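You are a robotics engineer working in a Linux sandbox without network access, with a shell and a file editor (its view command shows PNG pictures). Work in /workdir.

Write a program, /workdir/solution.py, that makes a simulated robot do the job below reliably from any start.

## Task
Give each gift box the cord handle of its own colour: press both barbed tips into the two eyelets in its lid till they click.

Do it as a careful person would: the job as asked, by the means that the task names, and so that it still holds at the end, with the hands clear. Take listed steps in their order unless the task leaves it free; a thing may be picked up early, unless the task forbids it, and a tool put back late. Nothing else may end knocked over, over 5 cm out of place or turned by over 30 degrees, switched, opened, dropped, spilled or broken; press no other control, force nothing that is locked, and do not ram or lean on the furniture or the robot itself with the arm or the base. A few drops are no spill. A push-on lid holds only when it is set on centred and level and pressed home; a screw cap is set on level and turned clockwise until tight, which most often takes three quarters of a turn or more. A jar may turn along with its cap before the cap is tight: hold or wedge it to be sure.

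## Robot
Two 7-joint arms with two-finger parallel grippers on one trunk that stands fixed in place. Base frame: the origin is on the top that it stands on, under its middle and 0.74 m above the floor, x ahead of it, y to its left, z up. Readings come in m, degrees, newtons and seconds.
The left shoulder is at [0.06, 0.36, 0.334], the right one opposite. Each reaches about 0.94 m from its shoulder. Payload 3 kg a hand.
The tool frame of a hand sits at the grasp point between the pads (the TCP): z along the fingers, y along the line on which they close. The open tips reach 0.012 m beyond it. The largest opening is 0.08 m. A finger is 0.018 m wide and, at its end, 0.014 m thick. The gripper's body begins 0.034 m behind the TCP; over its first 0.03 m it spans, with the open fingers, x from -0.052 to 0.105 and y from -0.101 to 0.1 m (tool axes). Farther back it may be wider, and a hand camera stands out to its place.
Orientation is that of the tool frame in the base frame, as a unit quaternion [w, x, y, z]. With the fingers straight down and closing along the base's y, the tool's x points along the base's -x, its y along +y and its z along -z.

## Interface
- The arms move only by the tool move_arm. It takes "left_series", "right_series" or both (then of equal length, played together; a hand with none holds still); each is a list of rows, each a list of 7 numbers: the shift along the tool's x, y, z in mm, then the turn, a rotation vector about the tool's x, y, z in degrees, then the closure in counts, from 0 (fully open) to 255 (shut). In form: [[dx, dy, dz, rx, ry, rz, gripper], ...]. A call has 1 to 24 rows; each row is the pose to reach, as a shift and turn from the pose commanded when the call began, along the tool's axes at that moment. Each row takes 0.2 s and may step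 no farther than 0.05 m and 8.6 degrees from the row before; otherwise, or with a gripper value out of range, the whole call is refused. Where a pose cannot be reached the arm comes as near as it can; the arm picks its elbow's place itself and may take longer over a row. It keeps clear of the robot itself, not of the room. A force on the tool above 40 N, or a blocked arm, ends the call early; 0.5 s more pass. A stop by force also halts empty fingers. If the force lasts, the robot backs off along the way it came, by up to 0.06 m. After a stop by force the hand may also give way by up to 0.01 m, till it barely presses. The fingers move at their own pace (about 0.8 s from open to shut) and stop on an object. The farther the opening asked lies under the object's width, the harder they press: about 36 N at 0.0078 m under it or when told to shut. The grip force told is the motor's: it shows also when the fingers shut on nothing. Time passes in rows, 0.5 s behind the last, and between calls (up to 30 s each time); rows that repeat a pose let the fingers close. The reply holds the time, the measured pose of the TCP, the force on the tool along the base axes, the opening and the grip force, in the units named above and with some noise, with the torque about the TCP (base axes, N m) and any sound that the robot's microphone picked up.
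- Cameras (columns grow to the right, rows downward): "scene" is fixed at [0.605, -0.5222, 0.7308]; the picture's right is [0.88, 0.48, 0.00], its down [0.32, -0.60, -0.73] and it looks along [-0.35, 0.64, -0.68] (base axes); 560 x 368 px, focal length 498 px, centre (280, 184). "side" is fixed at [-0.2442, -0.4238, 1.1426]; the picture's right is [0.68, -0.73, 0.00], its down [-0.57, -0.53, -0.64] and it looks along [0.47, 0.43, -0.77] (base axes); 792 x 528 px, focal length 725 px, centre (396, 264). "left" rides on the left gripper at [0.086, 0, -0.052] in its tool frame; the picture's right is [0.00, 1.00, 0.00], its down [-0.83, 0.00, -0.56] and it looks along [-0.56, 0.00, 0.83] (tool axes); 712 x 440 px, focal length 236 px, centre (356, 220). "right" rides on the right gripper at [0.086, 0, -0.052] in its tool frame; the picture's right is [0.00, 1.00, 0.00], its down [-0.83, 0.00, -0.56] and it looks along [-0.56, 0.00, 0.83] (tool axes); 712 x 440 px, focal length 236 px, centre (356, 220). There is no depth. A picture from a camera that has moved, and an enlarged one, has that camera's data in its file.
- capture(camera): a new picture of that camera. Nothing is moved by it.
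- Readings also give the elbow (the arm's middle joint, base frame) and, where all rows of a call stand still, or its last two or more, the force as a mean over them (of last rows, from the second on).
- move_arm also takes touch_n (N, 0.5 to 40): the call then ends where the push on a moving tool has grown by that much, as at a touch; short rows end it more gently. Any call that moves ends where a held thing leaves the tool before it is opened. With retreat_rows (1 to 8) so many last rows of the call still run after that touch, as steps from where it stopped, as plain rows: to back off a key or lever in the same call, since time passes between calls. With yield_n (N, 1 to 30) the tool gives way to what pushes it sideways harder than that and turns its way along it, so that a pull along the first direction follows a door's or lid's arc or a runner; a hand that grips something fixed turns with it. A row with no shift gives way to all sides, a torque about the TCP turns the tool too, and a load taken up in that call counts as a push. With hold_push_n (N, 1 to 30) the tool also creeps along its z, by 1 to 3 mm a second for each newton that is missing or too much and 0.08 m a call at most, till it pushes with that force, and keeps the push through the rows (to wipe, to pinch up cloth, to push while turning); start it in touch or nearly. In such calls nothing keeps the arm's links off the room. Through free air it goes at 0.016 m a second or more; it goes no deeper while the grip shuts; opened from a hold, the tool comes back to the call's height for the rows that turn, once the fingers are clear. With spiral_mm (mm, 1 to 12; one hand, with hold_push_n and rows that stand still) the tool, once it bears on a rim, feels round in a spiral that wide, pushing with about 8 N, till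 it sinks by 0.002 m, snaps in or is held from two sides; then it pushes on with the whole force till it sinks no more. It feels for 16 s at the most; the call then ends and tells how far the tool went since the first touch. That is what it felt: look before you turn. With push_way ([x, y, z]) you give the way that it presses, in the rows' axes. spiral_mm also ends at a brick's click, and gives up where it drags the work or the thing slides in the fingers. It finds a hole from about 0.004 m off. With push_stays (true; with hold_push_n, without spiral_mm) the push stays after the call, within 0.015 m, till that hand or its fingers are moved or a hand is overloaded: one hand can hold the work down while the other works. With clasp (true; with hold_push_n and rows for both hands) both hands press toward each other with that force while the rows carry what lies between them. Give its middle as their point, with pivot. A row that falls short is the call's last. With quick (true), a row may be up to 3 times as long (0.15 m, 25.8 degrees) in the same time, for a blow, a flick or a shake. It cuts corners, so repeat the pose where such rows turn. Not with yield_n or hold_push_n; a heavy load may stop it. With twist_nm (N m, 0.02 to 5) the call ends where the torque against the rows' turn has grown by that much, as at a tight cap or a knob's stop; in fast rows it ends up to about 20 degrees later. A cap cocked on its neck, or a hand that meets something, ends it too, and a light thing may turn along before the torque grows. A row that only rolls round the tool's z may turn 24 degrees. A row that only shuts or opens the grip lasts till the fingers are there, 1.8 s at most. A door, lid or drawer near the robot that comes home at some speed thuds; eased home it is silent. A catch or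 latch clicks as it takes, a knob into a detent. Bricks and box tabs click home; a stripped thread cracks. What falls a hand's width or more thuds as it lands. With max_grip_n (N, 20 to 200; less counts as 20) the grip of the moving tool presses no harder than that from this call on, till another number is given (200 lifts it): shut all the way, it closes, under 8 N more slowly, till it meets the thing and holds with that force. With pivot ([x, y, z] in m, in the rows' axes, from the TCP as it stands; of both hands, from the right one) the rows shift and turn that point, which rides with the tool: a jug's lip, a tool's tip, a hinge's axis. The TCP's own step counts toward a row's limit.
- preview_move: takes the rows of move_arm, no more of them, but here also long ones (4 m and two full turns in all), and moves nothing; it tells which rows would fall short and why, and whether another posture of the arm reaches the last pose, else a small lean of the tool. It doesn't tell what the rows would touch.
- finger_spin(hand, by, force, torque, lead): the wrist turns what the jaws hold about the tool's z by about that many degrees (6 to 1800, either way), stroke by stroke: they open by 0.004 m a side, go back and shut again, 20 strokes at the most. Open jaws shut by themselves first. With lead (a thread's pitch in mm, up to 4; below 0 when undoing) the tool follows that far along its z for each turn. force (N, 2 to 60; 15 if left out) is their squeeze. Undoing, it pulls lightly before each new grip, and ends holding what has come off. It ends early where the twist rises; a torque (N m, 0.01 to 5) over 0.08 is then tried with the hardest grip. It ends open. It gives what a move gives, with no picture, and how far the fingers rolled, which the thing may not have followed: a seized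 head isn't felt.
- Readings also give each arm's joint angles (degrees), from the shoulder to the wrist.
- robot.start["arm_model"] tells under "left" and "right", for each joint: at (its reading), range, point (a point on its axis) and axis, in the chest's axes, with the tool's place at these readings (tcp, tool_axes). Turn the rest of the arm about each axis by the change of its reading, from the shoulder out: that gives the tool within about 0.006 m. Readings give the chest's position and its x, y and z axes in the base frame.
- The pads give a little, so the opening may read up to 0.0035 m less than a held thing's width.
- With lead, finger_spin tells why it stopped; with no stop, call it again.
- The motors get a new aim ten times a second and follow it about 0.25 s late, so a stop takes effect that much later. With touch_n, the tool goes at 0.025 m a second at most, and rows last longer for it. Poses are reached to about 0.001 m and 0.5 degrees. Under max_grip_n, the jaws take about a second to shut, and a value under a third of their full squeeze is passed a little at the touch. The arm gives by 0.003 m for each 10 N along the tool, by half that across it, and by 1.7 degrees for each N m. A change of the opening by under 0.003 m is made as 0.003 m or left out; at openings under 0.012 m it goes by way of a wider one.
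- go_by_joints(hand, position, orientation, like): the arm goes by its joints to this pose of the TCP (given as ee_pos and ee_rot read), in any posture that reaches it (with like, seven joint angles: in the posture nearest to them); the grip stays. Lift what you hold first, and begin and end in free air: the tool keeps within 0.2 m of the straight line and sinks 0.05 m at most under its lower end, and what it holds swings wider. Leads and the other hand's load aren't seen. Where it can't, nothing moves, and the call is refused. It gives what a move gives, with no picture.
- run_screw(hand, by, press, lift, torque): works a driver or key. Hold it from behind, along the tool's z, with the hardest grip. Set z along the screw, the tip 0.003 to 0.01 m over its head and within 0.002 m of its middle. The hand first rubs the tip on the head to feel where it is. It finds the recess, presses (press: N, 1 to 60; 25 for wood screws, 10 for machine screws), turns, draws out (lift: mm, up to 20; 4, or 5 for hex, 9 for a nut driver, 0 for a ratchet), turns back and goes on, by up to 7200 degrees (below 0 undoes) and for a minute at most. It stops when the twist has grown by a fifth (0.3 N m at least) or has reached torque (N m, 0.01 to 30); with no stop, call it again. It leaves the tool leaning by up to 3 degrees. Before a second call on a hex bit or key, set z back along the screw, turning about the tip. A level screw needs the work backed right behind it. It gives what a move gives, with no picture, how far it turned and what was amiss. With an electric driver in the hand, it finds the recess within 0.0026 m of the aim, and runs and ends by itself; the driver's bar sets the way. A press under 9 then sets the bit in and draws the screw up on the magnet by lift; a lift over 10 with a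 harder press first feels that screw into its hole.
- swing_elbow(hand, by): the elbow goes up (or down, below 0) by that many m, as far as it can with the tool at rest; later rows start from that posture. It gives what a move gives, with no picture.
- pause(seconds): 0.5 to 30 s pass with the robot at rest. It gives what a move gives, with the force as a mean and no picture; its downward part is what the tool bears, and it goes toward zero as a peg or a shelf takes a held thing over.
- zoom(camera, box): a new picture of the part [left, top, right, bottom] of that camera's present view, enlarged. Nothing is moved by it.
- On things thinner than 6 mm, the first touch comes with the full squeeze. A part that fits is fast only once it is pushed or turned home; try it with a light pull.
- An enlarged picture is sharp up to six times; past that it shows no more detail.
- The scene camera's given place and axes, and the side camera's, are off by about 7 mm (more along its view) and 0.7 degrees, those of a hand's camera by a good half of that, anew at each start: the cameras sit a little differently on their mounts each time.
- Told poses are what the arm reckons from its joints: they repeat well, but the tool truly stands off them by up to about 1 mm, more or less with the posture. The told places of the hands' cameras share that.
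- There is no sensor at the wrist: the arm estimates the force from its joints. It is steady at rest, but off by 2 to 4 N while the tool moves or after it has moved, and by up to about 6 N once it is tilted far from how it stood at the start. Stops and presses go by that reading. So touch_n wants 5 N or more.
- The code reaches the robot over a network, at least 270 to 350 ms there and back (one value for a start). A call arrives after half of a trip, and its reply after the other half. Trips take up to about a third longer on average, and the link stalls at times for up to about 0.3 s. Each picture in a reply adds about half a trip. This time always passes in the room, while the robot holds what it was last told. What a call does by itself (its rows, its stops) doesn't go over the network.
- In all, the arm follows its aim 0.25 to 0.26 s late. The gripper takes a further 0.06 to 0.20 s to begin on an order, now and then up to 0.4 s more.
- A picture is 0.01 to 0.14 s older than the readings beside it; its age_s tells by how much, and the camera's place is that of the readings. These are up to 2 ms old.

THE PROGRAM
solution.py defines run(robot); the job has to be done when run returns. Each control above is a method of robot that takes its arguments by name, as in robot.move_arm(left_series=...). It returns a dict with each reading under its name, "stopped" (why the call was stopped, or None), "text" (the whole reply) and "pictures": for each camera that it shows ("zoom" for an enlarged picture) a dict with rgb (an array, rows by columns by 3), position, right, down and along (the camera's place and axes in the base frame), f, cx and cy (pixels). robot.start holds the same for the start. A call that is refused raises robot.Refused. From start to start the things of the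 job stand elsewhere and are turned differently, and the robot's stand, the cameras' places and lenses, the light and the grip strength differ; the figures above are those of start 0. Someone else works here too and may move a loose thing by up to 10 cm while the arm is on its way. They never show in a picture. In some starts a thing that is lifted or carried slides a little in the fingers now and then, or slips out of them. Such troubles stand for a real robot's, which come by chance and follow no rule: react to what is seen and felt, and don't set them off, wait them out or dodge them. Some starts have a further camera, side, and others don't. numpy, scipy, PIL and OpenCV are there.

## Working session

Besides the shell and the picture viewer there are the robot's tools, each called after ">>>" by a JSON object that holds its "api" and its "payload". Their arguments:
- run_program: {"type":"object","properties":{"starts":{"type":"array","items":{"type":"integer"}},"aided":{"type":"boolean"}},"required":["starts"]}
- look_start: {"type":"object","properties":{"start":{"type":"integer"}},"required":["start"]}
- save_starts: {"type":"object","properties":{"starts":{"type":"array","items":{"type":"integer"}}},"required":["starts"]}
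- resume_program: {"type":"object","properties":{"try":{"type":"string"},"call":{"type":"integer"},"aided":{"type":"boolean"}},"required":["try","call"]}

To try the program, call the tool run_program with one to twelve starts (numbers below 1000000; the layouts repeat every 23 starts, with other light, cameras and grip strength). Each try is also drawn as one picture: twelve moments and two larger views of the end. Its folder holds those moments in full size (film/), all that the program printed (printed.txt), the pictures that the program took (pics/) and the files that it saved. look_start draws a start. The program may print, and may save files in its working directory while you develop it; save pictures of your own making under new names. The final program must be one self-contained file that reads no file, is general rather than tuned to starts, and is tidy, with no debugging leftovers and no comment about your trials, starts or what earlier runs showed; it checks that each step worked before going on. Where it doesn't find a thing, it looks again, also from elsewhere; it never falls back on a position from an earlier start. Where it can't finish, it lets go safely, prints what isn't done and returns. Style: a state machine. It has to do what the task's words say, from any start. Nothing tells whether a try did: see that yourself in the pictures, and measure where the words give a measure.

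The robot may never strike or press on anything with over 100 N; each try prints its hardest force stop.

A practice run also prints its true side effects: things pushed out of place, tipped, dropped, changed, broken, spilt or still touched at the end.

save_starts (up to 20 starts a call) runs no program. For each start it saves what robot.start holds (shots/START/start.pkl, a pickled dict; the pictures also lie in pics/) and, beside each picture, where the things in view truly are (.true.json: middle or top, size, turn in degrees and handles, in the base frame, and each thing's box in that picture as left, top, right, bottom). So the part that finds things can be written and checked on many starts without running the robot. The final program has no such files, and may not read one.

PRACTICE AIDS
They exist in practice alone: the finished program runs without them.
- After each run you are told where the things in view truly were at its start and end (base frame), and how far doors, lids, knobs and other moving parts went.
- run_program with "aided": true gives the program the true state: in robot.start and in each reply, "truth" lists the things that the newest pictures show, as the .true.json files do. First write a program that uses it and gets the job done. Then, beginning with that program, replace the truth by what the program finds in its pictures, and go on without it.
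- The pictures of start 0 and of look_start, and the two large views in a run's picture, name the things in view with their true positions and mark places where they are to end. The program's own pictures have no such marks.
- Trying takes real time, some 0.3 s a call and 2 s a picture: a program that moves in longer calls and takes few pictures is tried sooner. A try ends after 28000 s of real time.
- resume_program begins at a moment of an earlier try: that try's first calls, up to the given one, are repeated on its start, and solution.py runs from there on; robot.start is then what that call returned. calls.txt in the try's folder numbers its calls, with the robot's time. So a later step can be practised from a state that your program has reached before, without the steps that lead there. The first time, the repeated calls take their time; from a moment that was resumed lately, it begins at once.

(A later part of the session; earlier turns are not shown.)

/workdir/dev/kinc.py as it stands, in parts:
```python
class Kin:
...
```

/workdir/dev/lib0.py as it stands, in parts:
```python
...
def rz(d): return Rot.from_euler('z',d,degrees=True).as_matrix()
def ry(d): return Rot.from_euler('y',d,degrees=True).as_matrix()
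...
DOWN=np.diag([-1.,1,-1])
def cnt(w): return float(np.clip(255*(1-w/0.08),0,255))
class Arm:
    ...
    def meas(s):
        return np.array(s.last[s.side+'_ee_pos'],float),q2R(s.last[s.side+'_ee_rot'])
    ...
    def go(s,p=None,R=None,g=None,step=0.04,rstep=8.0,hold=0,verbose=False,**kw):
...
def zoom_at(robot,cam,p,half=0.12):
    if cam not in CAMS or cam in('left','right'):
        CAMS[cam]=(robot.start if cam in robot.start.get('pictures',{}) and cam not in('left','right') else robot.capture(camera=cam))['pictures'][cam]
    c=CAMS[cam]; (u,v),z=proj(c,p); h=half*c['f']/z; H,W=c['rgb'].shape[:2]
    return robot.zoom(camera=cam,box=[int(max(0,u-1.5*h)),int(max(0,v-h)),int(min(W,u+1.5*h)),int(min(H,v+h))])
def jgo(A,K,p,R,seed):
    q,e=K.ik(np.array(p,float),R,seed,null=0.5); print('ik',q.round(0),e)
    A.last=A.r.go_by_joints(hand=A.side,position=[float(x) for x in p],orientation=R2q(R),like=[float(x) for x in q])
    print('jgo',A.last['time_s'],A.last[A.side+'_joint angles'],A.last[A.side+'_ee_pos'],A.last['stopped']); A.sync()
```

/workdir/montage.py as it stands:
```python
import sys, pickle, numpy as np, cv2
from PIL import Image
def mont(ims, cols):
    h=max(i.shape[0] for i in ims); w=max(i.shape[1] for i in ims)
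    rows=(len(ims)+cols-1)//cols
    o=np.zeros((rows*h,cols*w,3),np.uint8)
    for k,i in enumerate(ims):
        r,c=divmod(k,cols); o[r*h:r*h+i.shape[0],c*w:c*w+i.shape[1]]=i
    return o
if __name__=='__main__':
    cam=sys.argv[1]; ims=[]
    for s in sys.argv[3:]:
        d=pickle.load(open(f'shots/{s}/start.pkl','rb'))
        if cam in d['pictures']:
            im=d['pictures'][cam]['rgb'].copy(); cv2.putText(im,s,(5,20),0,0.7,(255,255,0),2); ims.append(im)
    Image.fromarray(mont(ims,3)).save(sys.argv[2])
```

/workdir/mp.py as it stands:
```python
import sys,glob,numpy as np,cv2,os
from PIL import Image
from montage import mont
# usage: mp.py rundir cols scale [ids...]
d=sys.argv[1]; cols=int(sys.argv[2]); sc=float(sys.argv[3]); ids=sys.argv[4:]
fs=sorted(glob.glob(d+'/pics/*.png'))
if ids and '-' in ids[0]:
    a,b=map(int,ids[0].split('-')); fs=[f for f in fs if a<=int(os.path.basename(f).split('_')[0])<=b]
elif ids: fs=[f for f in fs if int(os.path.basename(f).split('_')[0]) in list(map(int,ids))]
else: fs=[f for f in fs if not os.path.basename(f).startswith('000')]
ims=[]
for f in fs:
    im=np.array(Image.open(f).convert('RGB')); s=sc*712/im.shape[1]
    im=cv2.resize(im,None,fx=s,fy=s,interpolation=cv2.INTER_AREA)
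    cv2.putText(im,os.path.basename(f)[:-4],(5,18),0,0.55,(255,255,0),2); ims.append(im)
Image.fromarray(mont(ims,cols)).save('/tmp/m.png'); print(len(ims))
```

View /tmp/m.png

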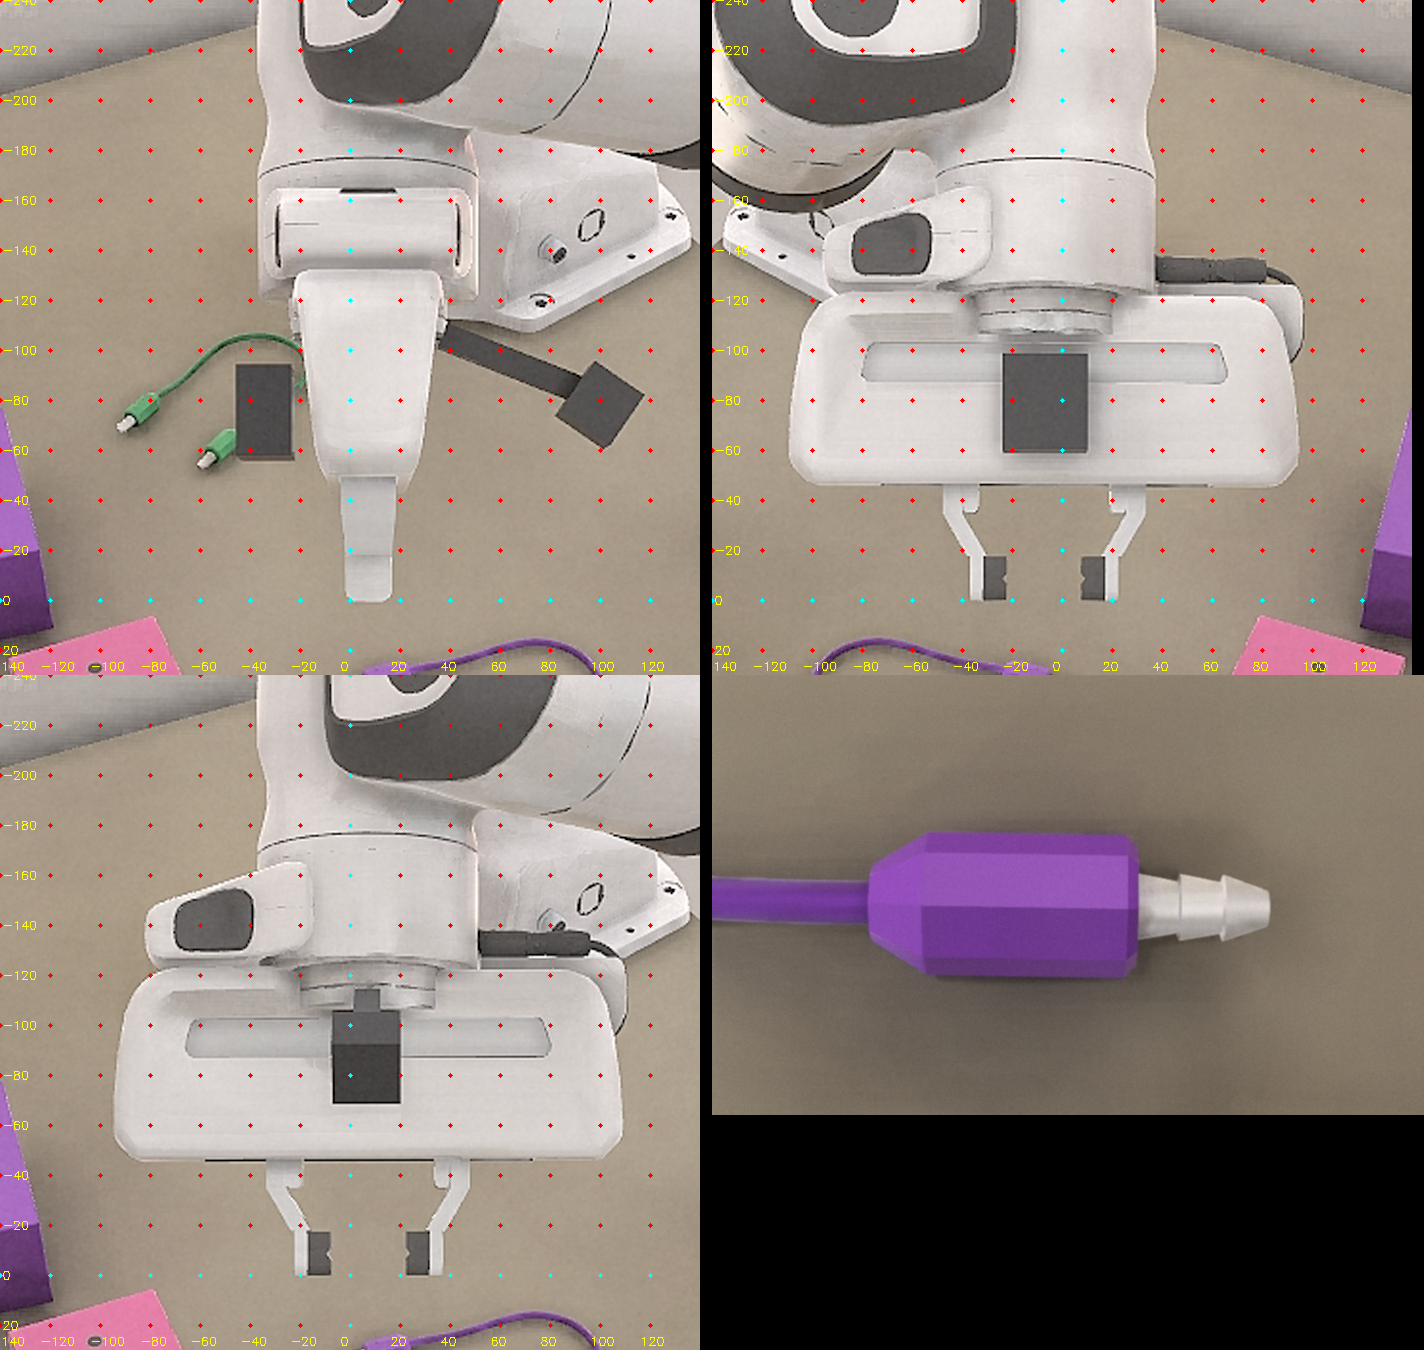

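```bash
cd /workdir; python3 - <<'E'
import pickle,numpy as np
from scipy.spatial.transform import Rotation as Rot
log=pickle.load(open('runs/005_start0/log.pkl','rb'))
c=log[4][0]['pictures']['zoom']
R=np.array([c['right'],c['down'],c['along']]).T; p=c['position']+R@np.array([-0.19,-1.87,1.25])/1000; R=R@Rot.from_rotvec([-0.4515,0.0116,-0.4673],degrees=True).as_matrix()
def bp(u,v,z):
    d=R@[(u-c['cx'])/c['f'],(v-c['cy'])/c['f'],1]; return p+d*(z-p[2])/d[2]
for z in(0.0065,0.0075):
    a,b,f=bp(1270-712,908-675,z),bp(868-712,902-675,z),bp(1138-712,906-675,z); print(a,b,f,np.linalg.norm(a-b),np.degrees(np.arctan2(*(a-b)[[1,0]])))
E
cd dev; cat > e5.py <<'E'
def run(robot):
    A=Arm(robot,'right'); K=Kin(robot.start,'right')
    az=9; a=rz(az)@[1,0,0]; th=45
    front=np.array([0.2990,0.0519,0.0065])
    c=front-a*0.0175
    R=rz(az)@ry(-th)@DOWN@rz(180)
    A.go([0.35,-0.1,0.3],DOWN)
    jgo(A,K,c+[0,0,0.12],R,[85,29,-24,140,-98,20,-19])
    A.go(c+[0,0,0.04],R,g=cnt(0.032))
    A.go(c+[0,0,0.009],R,step=0.015,touch_n=8)
    A.go(g=255,hold=3)
    p,Rm=A.meas(); nose=Rm.T@(front+a*0.012-p); ax=Rm.T@a; print('nose',nose,ax)
    robot.zoom(camera='right',box=[276,240,436,370])
    A.go(c+[0,0,0.27],R)
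    zoom_at(robot,'scene',A.p-[0,0,0.12],0.17)
    E=np.array([0.4567,0.2007,0.06])
    R2=rz(-25)@ry(th-90)@DOWN
    P=E-R2@nose
    A.go([0.3,0.12,0.28],rz(-25)@ry(-th)@DOWN@rz(180))
    A.go(None,A.R@rz(-90)); A.go(None,R2)
    zoom_at(robot,'scene',A.p-[0,0,0.12],0.17)
    A.go([0.29,0.19,0.27],R2,hold=10)
    A.go([0.31,0.19,0.22],R2)
    zoom_at(robot,'scene',A.p-[0,0,0.1],0.17)
    A.go([0.36,0.195,0.15],R2)
    A.go(P+[0,0,0.035],R2)
    zoom_at(robot,'scene',E-[0.05,0,0],0.12)
    robot.capture(camera='right')
    A.go(P+[0,0,0.004],R2,hold=2)
    robot.zoom(camera='right',box=[276,240,436,370])
    p,Rm=A.meas(); print('nose at',p+Rm@nose)
    for d in (0.0,0.003,0.006,0.009,0.012,0.015,0.018):
        A.go(P-[0,0,d],R2,hold=2,touch_n=30)
        p,Rm=A.meas(); print('nose at',p+Rm@nose,[l for l in A.last['text'].split('\n') if not l.startswith(('left','right','chest','time'))])
    robot.zoom(camera='right',box=[276,240,436,370])
    A.go(P-[0,0,0.012],R2,g=cnt(0.03),hold=3)
    A.go(A.p-A.R[:,2]*0.04+[0,0,0.04])
    A.go(A.p+[0,0,0.1])
    A.go([0.35,0.1,0.25],DOWN)
    robot.capture(camera='right')
    zoom_at(robot,'scene',E-[0.05,0,0],0.12)
E
cat lib0.py kinc.py e5.py > ../solution.py
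```

```text
[0.31173808 0.05325705 0.0065    ] [0.27521879 0.04765665 0.0065    ] [0.29974307 0.05142033 0.0065    ] 0.03694621684004495 8.718643064228317
[0.31159022 0.05325974 0.0075    ] [0.27535484 0.04770288 0.0075    ] [0.29968847 0.05143731 0.0075    ] 0.03665899070291497 8.718643064228308
```

```bash
cd /workdir/dev; sed -i 's/front=np.array(\[0.2990,0.0519,0.0065\])/front=np.array([0.2995,0.0514,0.0065])/' e5.py; cat lib0.py kinc.py e5.py > ../solution.py
```

```text
(no output)
```

>>> {"api": "run_program", "payload": {"starts": [0], "aided": true}}

```text
start 0: the program ran to its end; ended at 49 s after 35 calls; force stops 0; side effects: none; picture: runs/006_start0/film.png
truly, at the start (base frame, m): purple cord handle middle [0.228, 0.011, 0.003]; purple cord tip middle [0.293, 0.051, 0.007], turned -81.0 degrees; purple cord tip middle [0.302, -0.008, 0.007], turned -81.0 degrees; pink cord handle middle [0.237, -0.12, 0.003]; pink cord tip middle [0.296, -0.073, 0.007], turned -75.0 degrees; pink cord tip middle [0.312, -0.131, 0.007], turned -75.0 degrees; green cord handle middle [0.24, 0.312, 0.003]; green cord tip middle [0.316, 0.306, 0.007], turned -118.0 degrees; green cord tip middle [0.288, 0.253, 0.007], turned -118.0 degrees; purple cord spool middle [0.635, 0.53, 0.045], turned -90.0 degrees; purple gift box middle [0.449, 0.236, 0.03], turned -78.0 degrees; handle chart middle [0.613, 0.127, 0.113], turned -92.0 degrees; green gift box middle [0.445, -0.124, 0.03], turned -117.0 degrees; pink gift box middle [0.435, 0.044, 0.03], turned -84.0 degrees; green webbing roll middle [0.625, -0.38, 0.013], turned -90.0 degrees
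truly, at the end (base frame, m): purple cord handle middle [0.406, 0.132, 0.004]; purple cord tip middle [0.457, 0.143, 0.007], turned -16.0 degrees; purple cord tip middle [0.345, 0.127, 0.007], turned 86.0 degrees; pink cord handle middle [0.237, -0.12, 0.003]; pink cord tip middle [0.296, -0.073, 0.007], turned -75.0 degrees; pink cord tip middle [0.312, -0.131, 0.007], turned -75.0 degrees; green cord handle middle [0.24, 0.312, 0.003]; green cord tip middle [0.316, 0.306, 0.007], turned -118.0 degrees; green cord tip middle [0.288, 0.253, 0.007], turned -118.0 degrees; pink gift box middle [0.435, 0.044, 0.03], turned -84.0 degrees; purple gift box middle [0.449, 0.236, 0.03], turned -78.0 degrees; purple cord spool middle [0.635, 0.53, 0.045], turned -90.0 degrees; handle chart middle [0.613, 0.127, 0.113], turned -92.0 degrees; green gift box middle [0.445, -0.124, 0.03], turned -117.0 degrees
5, -1.7, -0.4] w 0.0117 36.0 q [8.4, 58.8, 77.4, 114.1, -92.6, 102.9, -207.2] stop None []
nose at [0.3638 0.1334 0.1426]
right t 34.4 at [0.3543 0.1349 0.1689] err mm [-94.0493 -69.8293  79.07  ] deg [ 0.47  0.24 11.26] F [-1.0, -1.2, -0.3] w 0.0117 36.0 q [8.6, 59.0, 77.0, 114.1, -92.8, 102.7, -207.0] stop None []
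nose at [0.3638 0.1332 0.1392] []
right t 35.8 at [0.3547 0.1363 0.1658] err mm [-93.6493 -68.4293  78.97  ] deg [ 0.47  0.24 11.26] F [-2.1, -1.0, -1.0] w 0.0117 35.9 q [9.0, 59.2, 76.6, 113.8, -93.0, 102.5, -206.9] stop None []
nose at [0.3642 0.1346 0.1361] []
right t 37.2 at [0.3548 0.1362 0.1629] err mm [-93.5493 -68.5293  79.07  ] deg [ 0.47  0.24 11.26] F [-1.7, -0.3, -0.2] w 0.0117 35.8 q [9.1, 59.4, 76.2, 113.8, -93.2, 102.3, -206.8] stop None []
nose at [0.3643 0.1345 0.1332] []
right t 38.6 at [0.3549 0.1363 0.16  ] err mm [-93.4493 -68.4293  79.17  ] deg [ 0.47  0.24 11.26] F [-1.2, -0.9, 0.0] w 0.0117 35.6 q [9.0, 60.4, 76.5, 113.8, -94.0, 103.0, -206.6] stop None []
nose at [0.3644 0.1346 0.1303] []
right t 40.0 at [0.3554 0.1364 0.157 ] err mm [-92.9493 -68.3293  79.17  ] deg [ 0.47  0.24 11.26] F [-1.0, -0.4, -0.2] w 0.0117 35.8 q [9.2, 60.6, 76.1, 113.7, -94.2, 102.7, -206.6] stop None []
nose at [0.3649 0.1347 0.1273] []
right t 41.4 at [0.3552 0.1371 0.1539] err mm [-93.1493 -67.6293  79.07  ] deg [ 0.47  0.24 11.26] F [-1.6, -0.3, -0.2] w 0.0117 36.0 q [9.5, 60.7, 75.8, 113.6, -94.3, 102.6, -206.4] stop None []
nose at [0.3647 0.1354 0.1242] []
right t 42.8 at [0.3557 0.1374 0.1503] err mm [-92.6493 -67.3293  78.47  ] deg [ 0.46  0.29 11.22] F [-2.1, -0.8, -0.7] w 0.0117 35.5 q [9.7, 60.9, 75.3, 113.4, -94.6, 102.3, -206.3] stop None []
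nose at [0.3652 0.1357 0.1206] []
right t 44.9 at [0.3549 0.1366 0.1562] err mm [-93.4493 -68.1293  78.37  ] deg [ 0.51  0.25 11.36] F [-1.8, -1.4, -0.7] w 0.0297 0.1 q [9.4, 60.3, 75.9, 113.6, -94.0, 102.5, -206.5] stop None []
right t 46.1 at [0.3271 0.144  0.2243] err mm [-95.615  -72.6828  78.1857] deg [ 0.48  0.39 11.22] F [-1.2, 0.3, 0.1] w 0.0297 0.0 q [9.2, 56.4, 83.0, 113.1, -88.1, 107.2, -208.1] stop None []
right t 47.1 at [0.3261 0.1411 0.2464] err mm [-96.615  -75.5828   0.2857] deg [ 0.4   0.42 11.92] F [-1.1, 0.2, -1.2] w 0.0297 0.1 q [7.3, 63.9, 90.2, 113.2, -93.1, 115.9, -208.6] stop None []
right t 48.1 at [0.3227 0.1363 0.2467] err mm [-27.3  36.3  -3.3] deg [  5.01 -43.43  34.84] F [-1.7, 0.0, 0.8] w 0.0297 0.0 q [5.8, 66.1, 92.2, 114.8, -93.8, 116.6, -208.5] stop None []
```

```bash
cd /workdir; head -22 runs/006_start0/printed.txt | cut -c1-230
```

```text
right t 2.7 at [ 0.3498 -0.1004  0.2996] err mm [-0.2 -0.4 -0.4] deg [ 0.   -0.11  0.11] F [-0.2, 1.1, 0.8] w 0.0801 0.1 q [28.5, -26.4, 13.0, 149.9, 6.9, 56.0, 36.4] stop None []
ik [ 85.   9. -17. 146. -91.  35. -37.] 1.2507663975801602e-05
jgo 6.0 [79.0, 8.7, -10.6, 146.3, -91.8, 36.2, -36.9] [0.2822, 0.0485, 0.1261] None
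right t 7.2 at [0.2818 0.0489 0.0473] err mm [-0.4155  0.2376  0.8   ] deg [-0.03  0.06  0.05] F [-1.8, 0.0, 0.9] w 0.0319 0.1 q [81.5, 23.0, -12.4, 140.5, -100.8, 34.7, -22.4] stop None []
right t 9.3 at [0.2819 0.0486 0.0157] err mm [-0.3155 -0.0624  0.2   ] deg [-0.18  0.05  0.11] F [-2.2, -0.2, 1.3] w 0.0319 0.0 q [80.9, 28.7, -11.4, 137.8, -103.9, 34.8, -17.4] stop None []
right t 11.2 at [0.2819 0.0486 0.0158] err mm [-0.3155 -0.0624  0.3   ] deg [-0.17 -0.06  0.11] F [-2.1, -0.1, 1.2] w 0.0117 35.7 q [80.9, 28.6, -11.5, 137.8, -103.9, 34.7, -17.5] stop None []
nose [ 0.0145 -0.0001  0.0276] [ 0.7078 -0.0035  0.7064]
right t 13.9 at [0.2819 0.0478 0.2776] err mm [-0.3155 -0.8624  1.1   ] deg [-0.01 -0.2   0.06] F [-1.3, -0.5, 0.6] w 0.0117 36.0 q [83.7, -15.2, -13.2, 149.5, -69.8, 45.0, -66.3] stop None []
right t 16.2 at [0.2998 0.1204 0.2802] err mm [-0.2  0.4  0.2] deg [-0.16 -0.09  0.3 ] F [-2.7, 1.2, -0.2] w 0.0117 36.1 q [85.0, 7.5, -8.7, 121.0, -46.1, 70.2, -54.7] stop None []
right t 19.5 at [0.2999 0.12   0.2804] err mm [-0.1 -0.   0.4] deg [0.14 0.   0.37] F [-1.9, 0.5, 0.2] w 0.0117 35.9 q [79.9, 7.3, -3.5, 121.1, -46.7, 70.5, -144.3] stop None []
right t 24.7 at [0.3009 0.1196 0.2808] err mm [ 0.9 -0.4  0.8] deg [ 0.01 -0.16 10.41] F [-1.2, 0.0, 0.4] w 0.0117 35.4 q [4.5, 61.1, 95.4, 117.3, -88.5, 118.5, -208.4] stop None []
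right t 26.2 at [0.3013 0.1262 0.2806] err mm [ 11.3 -63.8  10.6] deg [ 0.24  0.14 10.17] F [-2.1, -1.0, 1.2] w 0.0117 36.0 q [5.9, 61.9, 95.1, 115.7, -89.0, 119.2, -209.1] stop None []
right t 27.4 at [0.3242 0.13   0.2317] err mm [ 14.2 -60.   11.7] deg [ 0.41  0.37 10.46] F [-1.9, -0.6, 0.8] w 0.0117 36.6 q [5.8, 64.4, 89.6, 116.0, -93.4, 115.1, -208.5] stop None []
right t 29.1 at [0.35   0.1317 0.2038] err mm [-10.  -63.3  53.8] deg [ 0.47  0.24 11.26] F [-1.8, -0.5, 1.5] w 0.0117 36.5 q [6.0, 60.1, 82.9, 114.9, -92.6, 107.4, -208.6] stop None []
right t 30.1 at [0.3525 0.1314 0.2029] err mm [-95.8493 -73.3293  78.07  ] deg [ 0.46  0.29 11.22] F [-3.1, -1.4, 0.2] w 0.0117 36.0 q [6.3, 57.4, 81.2, 114.7, -90.9, 104.8, -208.7] stop None []
right t 32.5 at [0.3543 0.1351 0.1723] err mm [-94.0493 -69.6293  78.47  ] deg [ 0.46  0.29 11.22] F [-0.5, -1.7, -0.4] w 0.0117 36.0 q [8.4, 58.8, 77.4, 114.1, -92.6, 102.9, -207.2] stop None []
nose at [0.3638 0.1334 0.1426]
right t 34.4 at [0.3543 0.1349 0.1689] err mm [-94.0493 -69.8293  79.07  ] deg [ 0.47  0.24 11.26] F [-1.0, -1.2, -0.3] w 0.0117 36.0 q [8.6, 59.0, 77.0, 114.1, -92.8, 102.7, -207.0] stop None []
nose at [0.3638 0.1332 0.1392] []
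right t 35.8 at [0.3547 0.1363 0.1658] err mm [-93.6493 -68.4293  78.97  ] deg [ 0.47  0.24 11.26] F [-2.1, -1.0, -1.0] w 0.0117 35.9 q [9.0, 59.2, 76.6, 113.8, -93.0, 102.5, -206.9] stop None []
nose at [0.3642 0.1346 0.1361] []
right t 37.2 at [0.3548 0.1362 0.1629] err mm [-93.5493 -68.5293  79.07  ] deg [ 0.47  0.24 11.26] F [-1.7, -0.3, -0.2] w 0.0117 35.8 q [9.1, 59.4, 76.2, 113.8, -93.2, 102.3, -206.8] stop None []
```

```bash
cd /workdir; cat > dev/bk.py <<'E'
import numpy as np, pickle
from scipy.spatial.transform import Rotation as Rot
np.set_printoptions(precision=3, suppress=True, linewidth=220)
def rz(d): return Rot.from_euler('z',d,degrees=True).as_matrix()
def ry(d): return Rot.from_euler('y',d,degrees=True).as_matrix()
DOWN=np.diag([-1.,1,-1])
class BK:
    def __init__(s,start,side):
        m=start['arm_model'][side]; c=np.array(start['chest position'])
        s.at=np.array(m['at']); s.rng=np.array(m['range']); s.pt=np.array(m['point'])+c
        s.ax=np.array(m['axis']); s.ax/=np.linalg.norm(s.ax,axis=1)[:,None]
        s.tcp=np.array(m['tcp'])+c; s.R0=np.array(m['tool_axes']).T
        s.K=np.array([np.cross(np.eye(3),a) for a in s.ax]); s.K2=s.K@s.K
    def fk(s,q):
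        n=len(q); R=np.tile(np.eye(3),(n,1,1)); t=np.zeros((n,3)); P=np.zeros((n,7,3)); A=np.zeros((n,7,3))
        th=np.radians(q-s.at)
        for i in range(7):
            P[:,i]=R@s.pt[i]+t; A[:,i]=R@s.ax[i]
            R=R@(np.eye(3)+np.sin(th[:,i,None,None])*s.K[i]+(1-np.cos(th[:,i,None,None]))*s.K2[i])
            t=P[:,i]-R@s.pt[i]
        return R@s.tcp+t,R@s.R0,P,A
    def ik(s,p,R,q,it=40,lock=None):
        q=q.copy()
        for k in range(it):
            tp,tR,P,A=s.fk(q)
            e=np.c_[p-tp,0.3*Rot.from_matrix(R@tR.transpose(0,2,1)).as_rotvec()]
            J=np.concatenate([np.cross(A,tp[:,None]-P),0.3*A],2)
            if lock is not None: J[:,lock]=0
            dq=(J@np.linalg.solve(J.transpose(0,2,1)@J+1e-4*np.eye(6),e[...,None]))[...,0]
            dq*=np.minimum(1,0.5/(np.abs(dq).max(1,keepdims=True)+1e-9))
            q+=np.degrees(dq)
        mid=s.rng.mean(1); q=(q-mid+180)%360-180+mid
        return q,np.linalg.norm(e,axis=1)
    def margin(s,q): return np.minimum(q-s.rng[:,0],s.rng[:,1]-q).min(1)
if __name__=='__main__':
    st=pickle.load(open('shots/0/start.pkl','rb')); K=BK(st,'right')
    betas=list(range(-120,121,15))
    for j3max in (20,45):
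      for th in (45,55):
        print('j3max',j3max,'tilt',th); print(' '*12,np.array(betas))
        for x in (0.33,0.45):
          for y in (-0.3,-0.2,-0.1,0,0.1,0.2,0.28):
            seeds=[[np.degrees(np.arctan2(y+.36,x-.06))-j3*0.8,30,j3,130,j5,30,0] for j3 in np.linspace(-j3max,j3max,5) for j5 in(-100,0,100)]
            out=[]
            Rs=np.array([rz(b)@ry(-th)@DOWN for b in betas for _ in seeds]); q=np.array(seeds*len(betas),float)
            tR=K.fk(q)[1]; rel=tR.transpose(0,2,1)@Rs; q[:,6]+=np.degrees(np.arctan2(rel[:,1,0]-rel[:,0,1],rel[:,0,0]+rel[:,1,1]))
            q,e=K.ik(np.array([x,y,0.078]),Rs,q,lock=2)
            m=np.where(e<1e-3,K.margin(q),-99).reshape(len(betas),-1)
            j7=q[:,6].reshape(len(betas),-1)[np.arange(len(betas)),m.argmax(1)]
            print('%5.2f %5.2f  '%(x,y),' '.join('%3d%s'%(a,'*' if b<-130 else ' ') if a>0 else '  . ' for a,b in zip(m.max(1),j7)))
E
time python3 dev/bk.py
```

```text
j3max 20 tilt 45
             [-120 -105  -90  -75  -60  -45  -30  -15    0   15   30   45   60   75   90  105  120]
 0.33 -0.30    21*  18*  14*  10*   6*   3    0*   .    .    .    .    .    0*   3*   7*  11*  15*
 0.33 -0.20    25*  21*  17*  14*  12*  12*   8*   6*   4*   4*   .    4*   4*   6*   8*  12*  16*
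 0.33 -0.10    29*  24*  19*  14*  11*   8*   7*   8*  12*  14*   6*   .    9*  15*  16*  18*  21*
 0.33  0.00    33*  26*  20*  14*   9*   5*   2*   1*   2*   9*  18*   1*   .   22*  27*  28*  31*
 0.33  0.10    37*  28*  20*  13*   6*   1*   .    .    .    3    7*  11*   .   19*  39*  41*  43*
 0.33  0.20    31*  27*  17*   9*   2*   .    .    .    .    0    9   11*   3*  23*  43*  56*  58*
 0.33  0.28     .    .    .    .    .    .    .    .    0    .    5   14    8   33   50   58   57 
 0.45 -0.30    16*  12*   8*   6*   5*   7*  12*  18*   .    .   17*  18*  19*  22*  26*  31*  36*
 0.45 -0.20    20*  15*  10*   6*   4*   3*   5*  11*  18*   .    .   21*  23*  24*  27*  31*  36*
 0.45 -0.10    24*  17*  11*   6*   2*   0*   .    2*  10*  14*   .    7*  29*  31*  32*  35*  41*
 0.45  0.00    27*  19*  12*   6*   0*   .    .    .    3    9*   9*   .   21*  41*  41*  43*  48*
 0.45  0.10    29*  19*  11*   3*   .    .    .    .    0    7   12*   4*  19*  40*  53*  55*  60*
 0.45  0.20     .    .    .    .    .    .    .    .    .    3   13    7   26   45*  59   59   56 
 0.45  0.28     .    .    .    .    .    1    4    7    9   10    8   26   38   48   51   50   47 
j3max 20 tilt 55
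             [-120 -105  -90  -75  -60  -45  -30  -15    0   15   30   45   60   75   90  105  120]
 0.33 -0.30    24*  21*  19*  13*   8*   3*   .    .    .    .    .    .    1*   5*  10*  15*  20*
 0.33 -0.20    27*  23*  20*  18*  17*  15*   9*   5*   2*   .    .    .    2*   5*   9*  14*  20*
 0.33 -0.10    31*  25*  21*  17*  14*  13*  13*  14*  14*  11*   5*   .    8*  12*  15*  18*  24*
 0.33  0.00    34*  27*  21*  16*  11*   8*   7*   6*  10*  16*  19*   .    .   17*  25*  28*  32*
 0.33  0.10    37*  28*  20*  13*   8*   3*   1*   .    0*   6*  16*   9*   .   10*  32*  40*  43*
 0.33  0.20     .    .    .    5*   1*   .    .    .    .    .    4*  17*   .    8*  31*  56*  58*
 0.33  0.28     .    .    .    .    .    .    .    .    .    .    2    9*   4*  10*  33*  57*  56*
 0.45 -0.30    19*  15*  12*  11*  11*  14*  16*  14*   .    .   14*  16*  19*  23*  29*  35*  42*
 0.45 -0.20    22*  17*  13*  10*   9*   9*  13*  18*  17*   .    .   18*  20*  23*  28*  34*  40*
 0.45 -0.10    25*  18*  13*   9*   6*   5*   5*  10*  17*  13*   .    2*  24*  29*  32*  37*  43*
 0.45  0.00    27*  19*  12*   7*   3*   1*   .    1*   8*  18*   6*   .   13*  35*  40*  44*  50*
 0.45  0.10     .   16*   9*   3*   .    .    .    .    .    6*  17*   .    6*  28*  52*  54*  61*
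 0.45  0.20     .    .    .    .    .    .    .    .    .    0    6*   8*   3*  27*  55*  58*  54*
 0.45  0.28     .    .    .    .    .    .    0    .    .    .    9   17*   6*  31*  51*  49   46 
j3max 45 tilt 45
             [-120 -105  -90  -75  -60  -45  -30  -15    0   15   30   45   60   75   90  105  120]
 0.33 -0.30    22*  19*  14*  10*   6*  19    0*   .    .    .    .    .    1*  14    7*  11*  16*
 0.33 -0.20    33*  28*  22*  18*  14*  12*  16    6*   4*   4*   .    4*   4*   6*  17   12*  16*
 0.33 -0.10    40*  33*  27*  21*  15*  11*   8*  15   15*  15*   7*   .   10*  15*  16*  18*  22*
 0.33  0.00    45*  37*  30*  22*  15*  10*   5*   2   16   16*  19*   1*   4*  23*  29*  29*  31*
 0.33  0.10    41*  39*  30*  21*  14*   7*   1*   .    0   20   27*  11*   6*  23*  39*  42*  43*
 0.33  0.20    31*  28*  24*  16*   8*   1*   3    6    4    1   28   14*  17   27   43*  56*  58*
 0.33  0.28     .    .    .    .    .    1    8   14   18   19    9   35   33   35   48   58   57 
 0.45 -0.30    24*  18*  13*   9*   6   19   17*  18*   1*   .   17*  19*  20*  22*  27*  32*  38*
 0.45 -0.20    30*  23*  16*  11*   6*   6   19   18*  17*   2*   2*  21*  24*  24*  27*  32*  37*
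 0.45 -0.10    35*  27*  19*  13*   7*   2*   5   21   21*  13*   .   12*  29*  32*  32*  36*  41*
 0.45  0.00    38*  29*  20*  13*   6*   0*   .    2    5   21*   9*   8*  24*  41*  41*  43*  49*
 0.45  0.10    30*  27*  18*  10*   3*   1    3    0    2   16   15*  12   25   39*  53*  55*  60*
 0.45  0.20     .    .    .    .    .    6   12   16   16    6   33   30   32   45*  57   59   56 
 0.45  0.28     .    .    .    .    .    7   15   22   30   37   30   31   40   47   51   50   47 
j3max 45 tilt 55
             [-120 -105  -90  -75  -60  -45  -30  -15    0   15   30   45   60   75   90  105  120]
 0.33 -0.30    29*  25*  20*  14*   8*   7    .    .    .    .    .    .    1*   5*  10*  16*  21*
 0.33 -0.20    37*  32*  27*  23*  20*  15*  12    6*   2*   .    .    .    2*   5*  13   14*  20*
 0.33 -0.10    42*  36*  30*  24*  20*  16*  14*  15*  15*  12*   5*   .    8*  13*  15*  18*  24*
 0.33  0.00    46*  39*  31*  24*  18*  13*   9*   7*  14   23*  18*   .    .   17*  26*  28*  32*
 0.33  0.10    38*  34*  29*  21*  15*   9*   4*   0*   2   15   28*   8*   .   11*  32*  41*  43*
 0.33  0.20     .    .    .   10*   6*   1*   .    .    .    6   17*  16*   .   11*  31*  56*  58*
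 0.33  0.28     .    .    .    .    .    .    3    5    3    .   14   13*   2*  14   33*  55*  56*
 0.45 -0.30    27*  22*  17*  13*  11*  16   17*  15*   .    .   14*  17*  20   23*  29*  36*  42*
 0.45 -0.20    32*  25*  20*  15*  11*   9*  17   22*  17*   .    .   18*  22*  24*  28*  34*  42*
 0.45 -0.10    36*  28*  21*  15*  10*   7*   5*  17   26*  13*   .    3*  24*  30*  32*  37*  44*
 0.45  0.00    34*  29*  21*  14*   8*   4*   0*   4   14*  24*   7*   .   14*  35*  41*  44*  50*
 0.45  0.10     .   20*  15*   9*   3*   .    .    .    8   18*  16*   .    9*  28*  52*  54*  60*
 0.45  0.20     .    .    .    .    .    2    4    2    .   11   26*   8*  10   27*  55*  58*  54*
 0.45  0.28     .    .    .    .    .    .    9   12   10    0   24   15*  16   30*  51*  49   46 
real	0m3.295s
user	0m3.375s
sys	0m0.064s
```

```bash
cd /workdir; python3 mp.py runs/006_start0 3 0.8
```

```text
10
```

View /tmp/m.png

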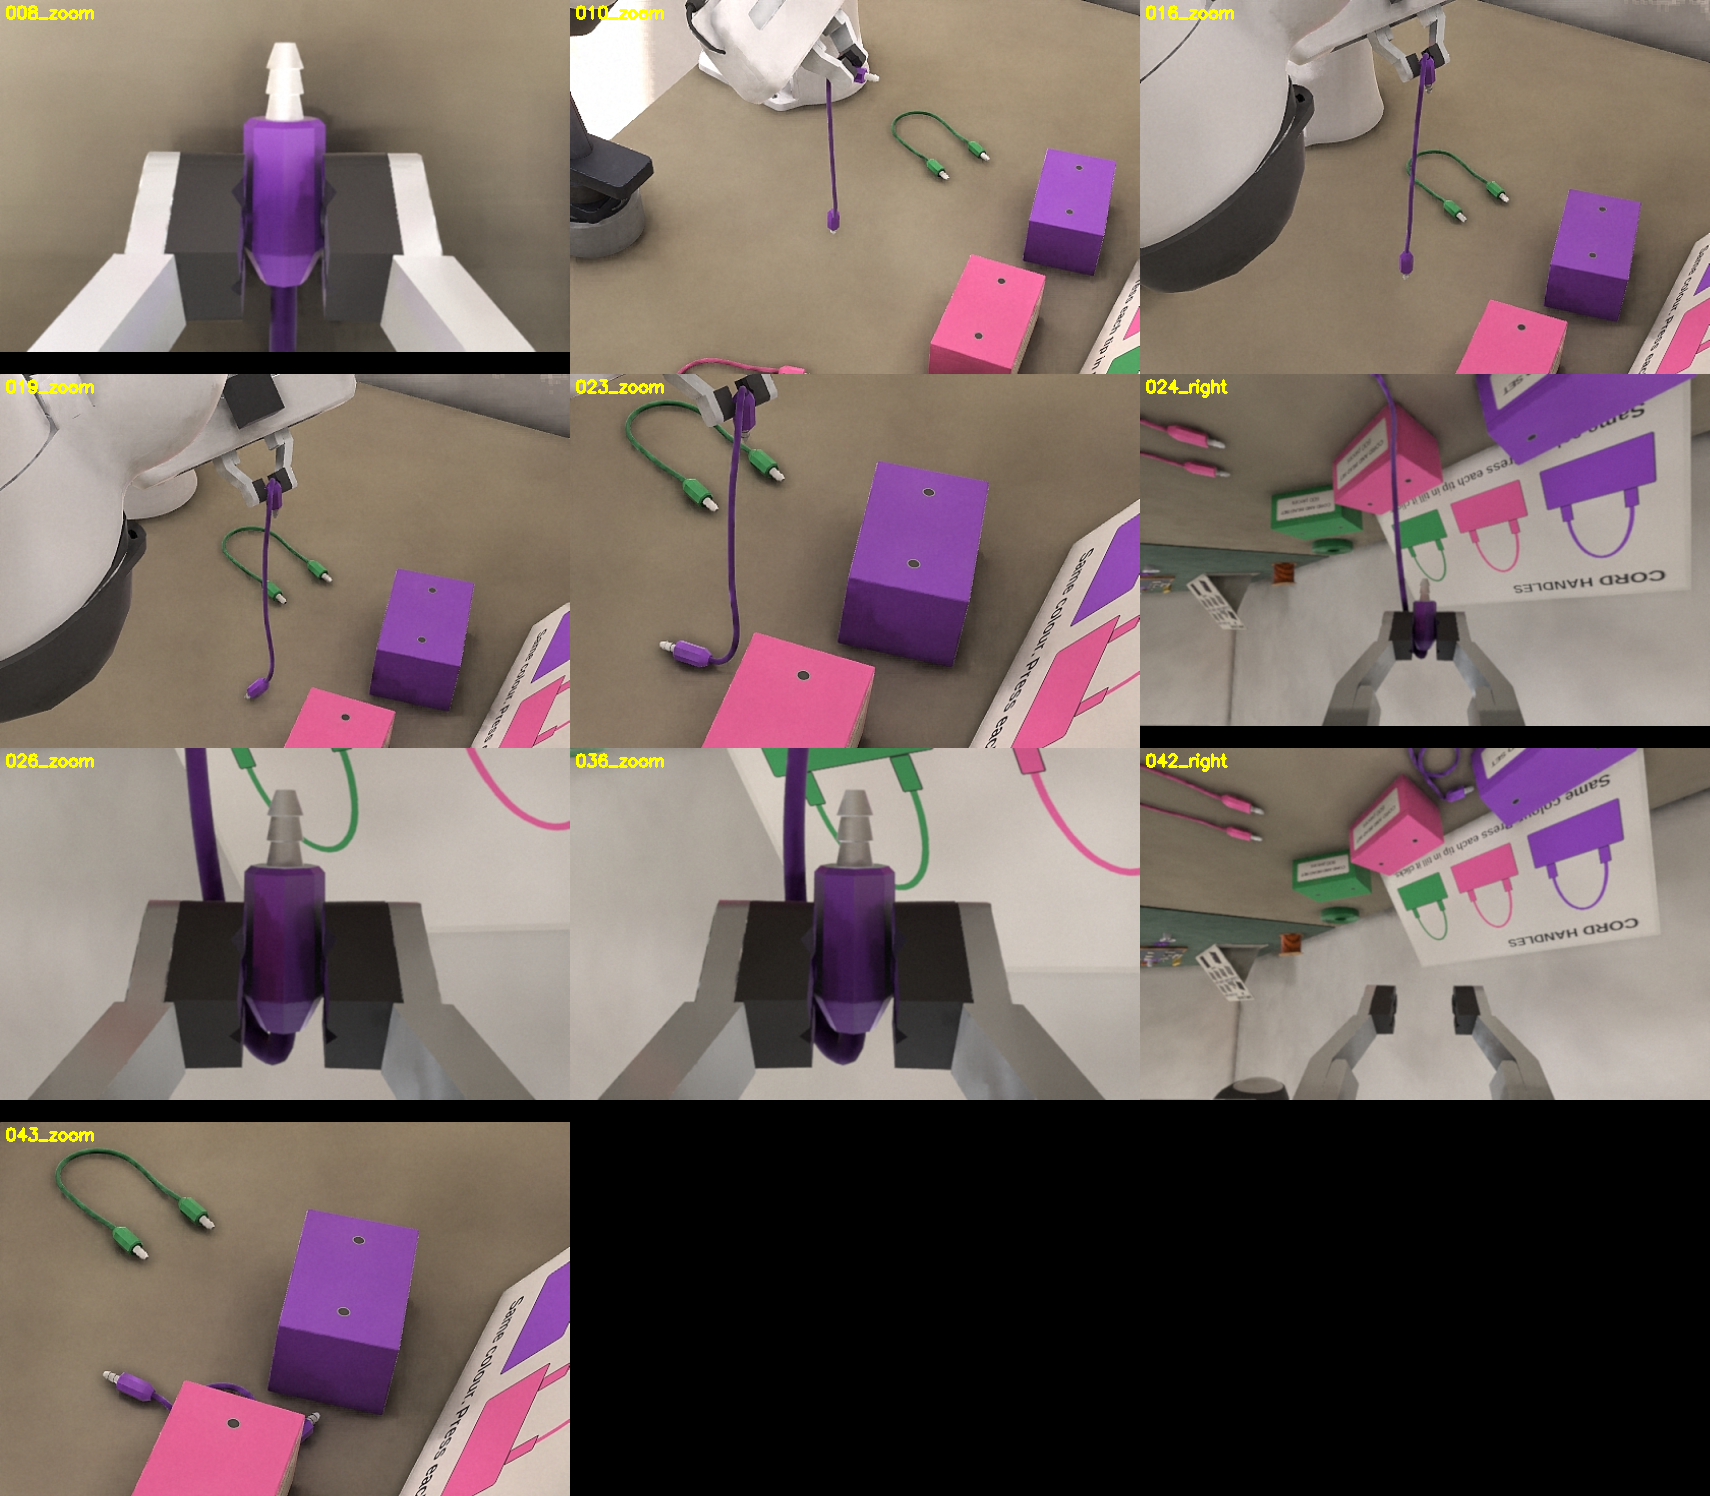

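```bash
cd /workdir/dev; cat > e6.py <<'E'
def extra(r): return [l for l in r['text'].split('\n') if not l.startswith(('left','right','chest','time'))]
def run(robot):
    A=Arm(robot,'right'); K=Kin(robot.start,'right')
    B=Arm(robot,'left'); B.go([0.4,0.48,0.5],DOWN)
    az=9; a=rz(az)@[1,0,0]; th=45
    front=np.array([0.2995,0.0514,0.0065])
    c=front-a*0.0175
    R=rz(az)@ry(-th)@DOWN@rz(180)
    A.go([0.35,-0.1,0.3],DOWN)
    jgo(A,K,c+[0,0,0.12],R,[85,29,-24,140,-98,20,-19])
    A.go(c+[0,0,0.04],R,g=cnt(0.032))
    A.go(c+[0,0,0.009],R,step=0.015,touch_n=8)
    A.go(g=255,hold=3)
    p,Rm=A.meas(); nose=Rm.T@(front+a*0.012-p); ax=Rm.T@a; print('nose',nose,ax)
    A.go(c+[0,0,0.3],R)
    E=np.array([0.4423,0.2713,0.06])
    R2=rz(25)@ry(th-90)@DOWN
    P=E-R2@nose
    u=rz(205)@[1,0,0]
    jgo(A,K,P+u*0.15+[0,0,0.2],R2,[115,50,-40,110,-10,-5,85])
    robot.pause(seconds=2)
    zoom_at(robot,'scene',A.p-[0,0,0.12],0.17)
    A.go(P+u*0.15+[0,0,0.15],R2,step=0.02)
    A.go(P+u*0.13+[0,0,0.12],R2,step=0.02)
    A.go(P+u*0.07+[0,0,0.03],R2,step=0.02)
    zoom_at(robot,'scene',E-[0.05,0,0],0.12)
    robot.capture(camera='right')
    A.go(P+[0,0,0.025],R2)
    zoom_at(robot,'scene',E-[0.05,0,0],0.12)
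    robot.zoom(camera='right',box=[256,200,456,370])
    A.go(P+[0,0,0.004],R2,hold=2)
    robot.zoom(camera='right',box=[276,240,436,370])
    p,Rm=A.meas(); print('nose at',p+Rm@nose)
    for d in (0.0,0.003,0.006,0.009,0.012,0.015,0.018):
        A.go(P-[0,0,d],R2,hold=2,touch_n=30)
        p,Rm=A.meas(); print('nose at',p+Rm@nose,extra(A.last))
    robot.zoom(camera='right',box=[276,240,436,370])
    A.go(P-[0,0,0.012],R2,g=cnt(0.03),hold=3)
    A.go(A.p-A.R[:,2]*0.04+[0,0,0.04])
    A.go(A.p+[0,0,0.1])
    A.go([0.35,0.2,0.22],DOWN)
    robot.capture(camera='right')
    zoom_at(robot,'scene',E-[0.05,0,0],0.12)
E
cat lib0.py kinc.py e6.py > ../solution.py
```

```text
(no output)
```

>>> {"api": "run_program", "payload": {"starts": [0], "aided": true}}

```text
start 0: the program ran to its end; ended at 52 s after 34 calls; force stops 0; side effects: none; picture: runs/007_start0/film.png
truly, at the start (base frame, m): purple cord handle middle [0.228, 0.011, 0.003]; purple cord tip middle [0.293, 0.051, 0.007], turned -81.0 degrees; purple cord tip middle [0.302, -0.008, 0.007], turned -81.0 degrees; pink cord handle middle [0.237, -0.12, 0.003]; pink cord tip middle [0.296, -0.073, 0.007], turned -75.0 degrees; pink cord tip middle [0.312, -0.131, 0.007], turned -75.0 degrees; green cord handle middle [0.24, 0.312, 0.003]; green cord tip middle [0.316, 0.306, 0.007], turned -118.0 degrees; green cord tip middle [0.288, 0.253, 0.007], turned -118.0 degrees; purple cord spool middle [0.635, 0.53, 0.045], turned -90.0 degrees; purple gift box middle [0.449, 0.236, 0.03], turned -78.0 degrees; handle chart middle [0.613, 0.127, 0.113], turned -92.0 degrees; green gift box middle [0.445, -0.124, 0.03], turned -117.0 degrees; pink gift box middle [0.435, 0.044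, 0.03], turned -84.0 degrees; green webbing roll middle [0.625, -0.38, 0.013], turned -90.0 degrees
truly, at the end (base frame, m): purple cord handle middle [0.39, 0.259, 0.036]; purple cord tip middle [0.442, 0.272, 0.066], turned 115.0 degrees; purple cord tip middle [0.315, 0.186, 0.007], turned 124.0 degrees; pink cord handle middle [0.237, -0.12, 0.003]; pink cord tip middle [0.296, -0.073, 0.007], turned -75.0 degrees; pink cord tip middle [0.312, -0.131, 0.007], turned -75.0 degrees; green cord handle middle [0.24, 0.312, 0.003]; green cord tip middle [0.316, 0.306, 0.007], turned -118.0 degrees; green cord tip middle [0.288, 0.253, 0.007], turned -118.0 degrees; purple gift box middle [0.449, 0.236, 0.03], turned -78.0 degrees; pink gift box middle [0.435, 0.044, 0.03], turned -84.0 degrees; handle chart middle [0.613, 0.127, 0.113], turned -92.0 degrees; green gift box middle [0.445, -0.124, 0.03], turned -117.0 degrees
  -0.9259] deg [-0.03 -0.08  0.25] F [-1.4, -0.3, 1.0] w 0.0117 35.7 q [98.7, 55.5, -44.8, 104.7, -22.5, -1.1, 77.2] stop None []
nose at [0.4423 0.2708 0.0631]
right t 35.7 at [0.4338 0.2677 0.0897] err mm [-0.3042 -0.609  -0.2259] deg [-0.03 -0.08  0.25] F [-1.7, 0.4, -0.1] w 0.0117 36.0 q [98.7, 56.0, -44.8, 104.5, -22.3, -1.3, 77.4] stop None []
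nose at [0.442  0.2708 0.0598] []
right t 37.1 at [0.4341 0.268  0.0875] err mm [-0.0042 -0.309   0.5741] deg [ 0.04 -0.2   0.34] F [-0.5, 0.5, 3.1] w 0.0117 35.6 q [98.8, 56.5, -44.9, 104.4, -22.2, -1.5, 77.6] stop None []
nose at [0.4424 0.2711 0.0576] []
right t 38.5 at [0.434  0.268  0.0845] err mm [-0.1042 -0.309   0.5741] deg [-0.01 -0.19  0.24] F [-0.5, -0.3, 3.6] w 0.0117 35.8 q [98.7, 56.9, -44.9, 104.2, -22.1, -1.7, 77.7] stop None []
nose at [0.4423 0.2711 0.0546] []
right t 40.0 at [0.4341 0.268  0.0833] err mm [-0.0042 -0.309   2.3741] deg [-0.1   0.03  0.43] F [-0.7, -1.1, 7.0] w 0.0117 36.4 q [98.5, 56.9, -44.6, 104.1, -22.0, -1.7, 77.7] stop None []
nose at [0.4422 0.2711 0.0534] []
right t 41.4 at [0.4341 0.2677 0.0825] err mm [-0.0042 -0.609   4.5741] deg [-0.13 -0.25  0.53] F [0.6, -1.6, 11.6] w 0.0117 36.1 q [98.8, 57.3, -45.0, 104.2, -21.8, -2.0, 78.0] stop None []
nose at [0.4423 0.2709 0.0526] []
right t 42.8 at [0.434  0.2677 0.0783] err mm [-0.1042 -0.609   3.3741] deg [-0.13 -0.25  0.53] F [0.7, -0.9, 9.3] w 0.0117 36.2 q [98.7, 57.8, -44.9, 103.9, -21.7, -2.2, 78.1] stop None []
nose at [0.4422 0.2709 0.0484] ['heard: snap']
right t 44.2 at [0.4339 0.2678 0.0776] err mm [-0.2042 -0.509   5.6741] deg [-0.05 -0.13  0.5 ] F [-1.9, -3.7, 13.7] w 0.0117 36.5 q [98.6, 57.9, -44.8, 103.9, -21.6, -2.2, 78.0] stop None []
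nose at [0.4421 0.271  0.0477] []
right t 46.3 at [0.4334 0.2675 0.0776] err mm [-0.7042 -0.809  -0.3259] deg [-0.1   0.27  0.57] F [-1.1, -0.9, 4.7] w 0.0295 0.1 q [98.1, 57.3, -44.1, 103.9, -21.7, -2.0, 77.6] stop None []
right t 47.6 at [0.408  0.2557 0.1449] err mm [-0.4699 -0.6555 -1.3102] deg [-0.06  0.4   0.44] F [-1.4, -0.3, 0.5] w 0.0297 0.1 q [104.9, 46.7, -48.4, 112.3, -23.2, 1.2, 75.3] stop None []
right t 49.0 at [0.4083 0.2551 0.2459] err mm [-0.1699 -1.2555 -0.3102] deg [-0.06  0.4   0.44] F [-1.0, 0.6, -0.2] w 0.0297 0.0 q [106.8, 32.7, -49.9, 113.5, -27.5, 10.9, 70.4] stop None []
right t 51.2 at [0.3489 0.1992 0.2199] err mm [-1.1 -0.8 -0.1] deg [-0.46  0.23  0.23] F [-1.0, -0.5, -1.5] w 0.0297 0.0 q [84.5, 22.4, -23.9, 107.7, 11.8, 51.9, 55.3] stop None []
```

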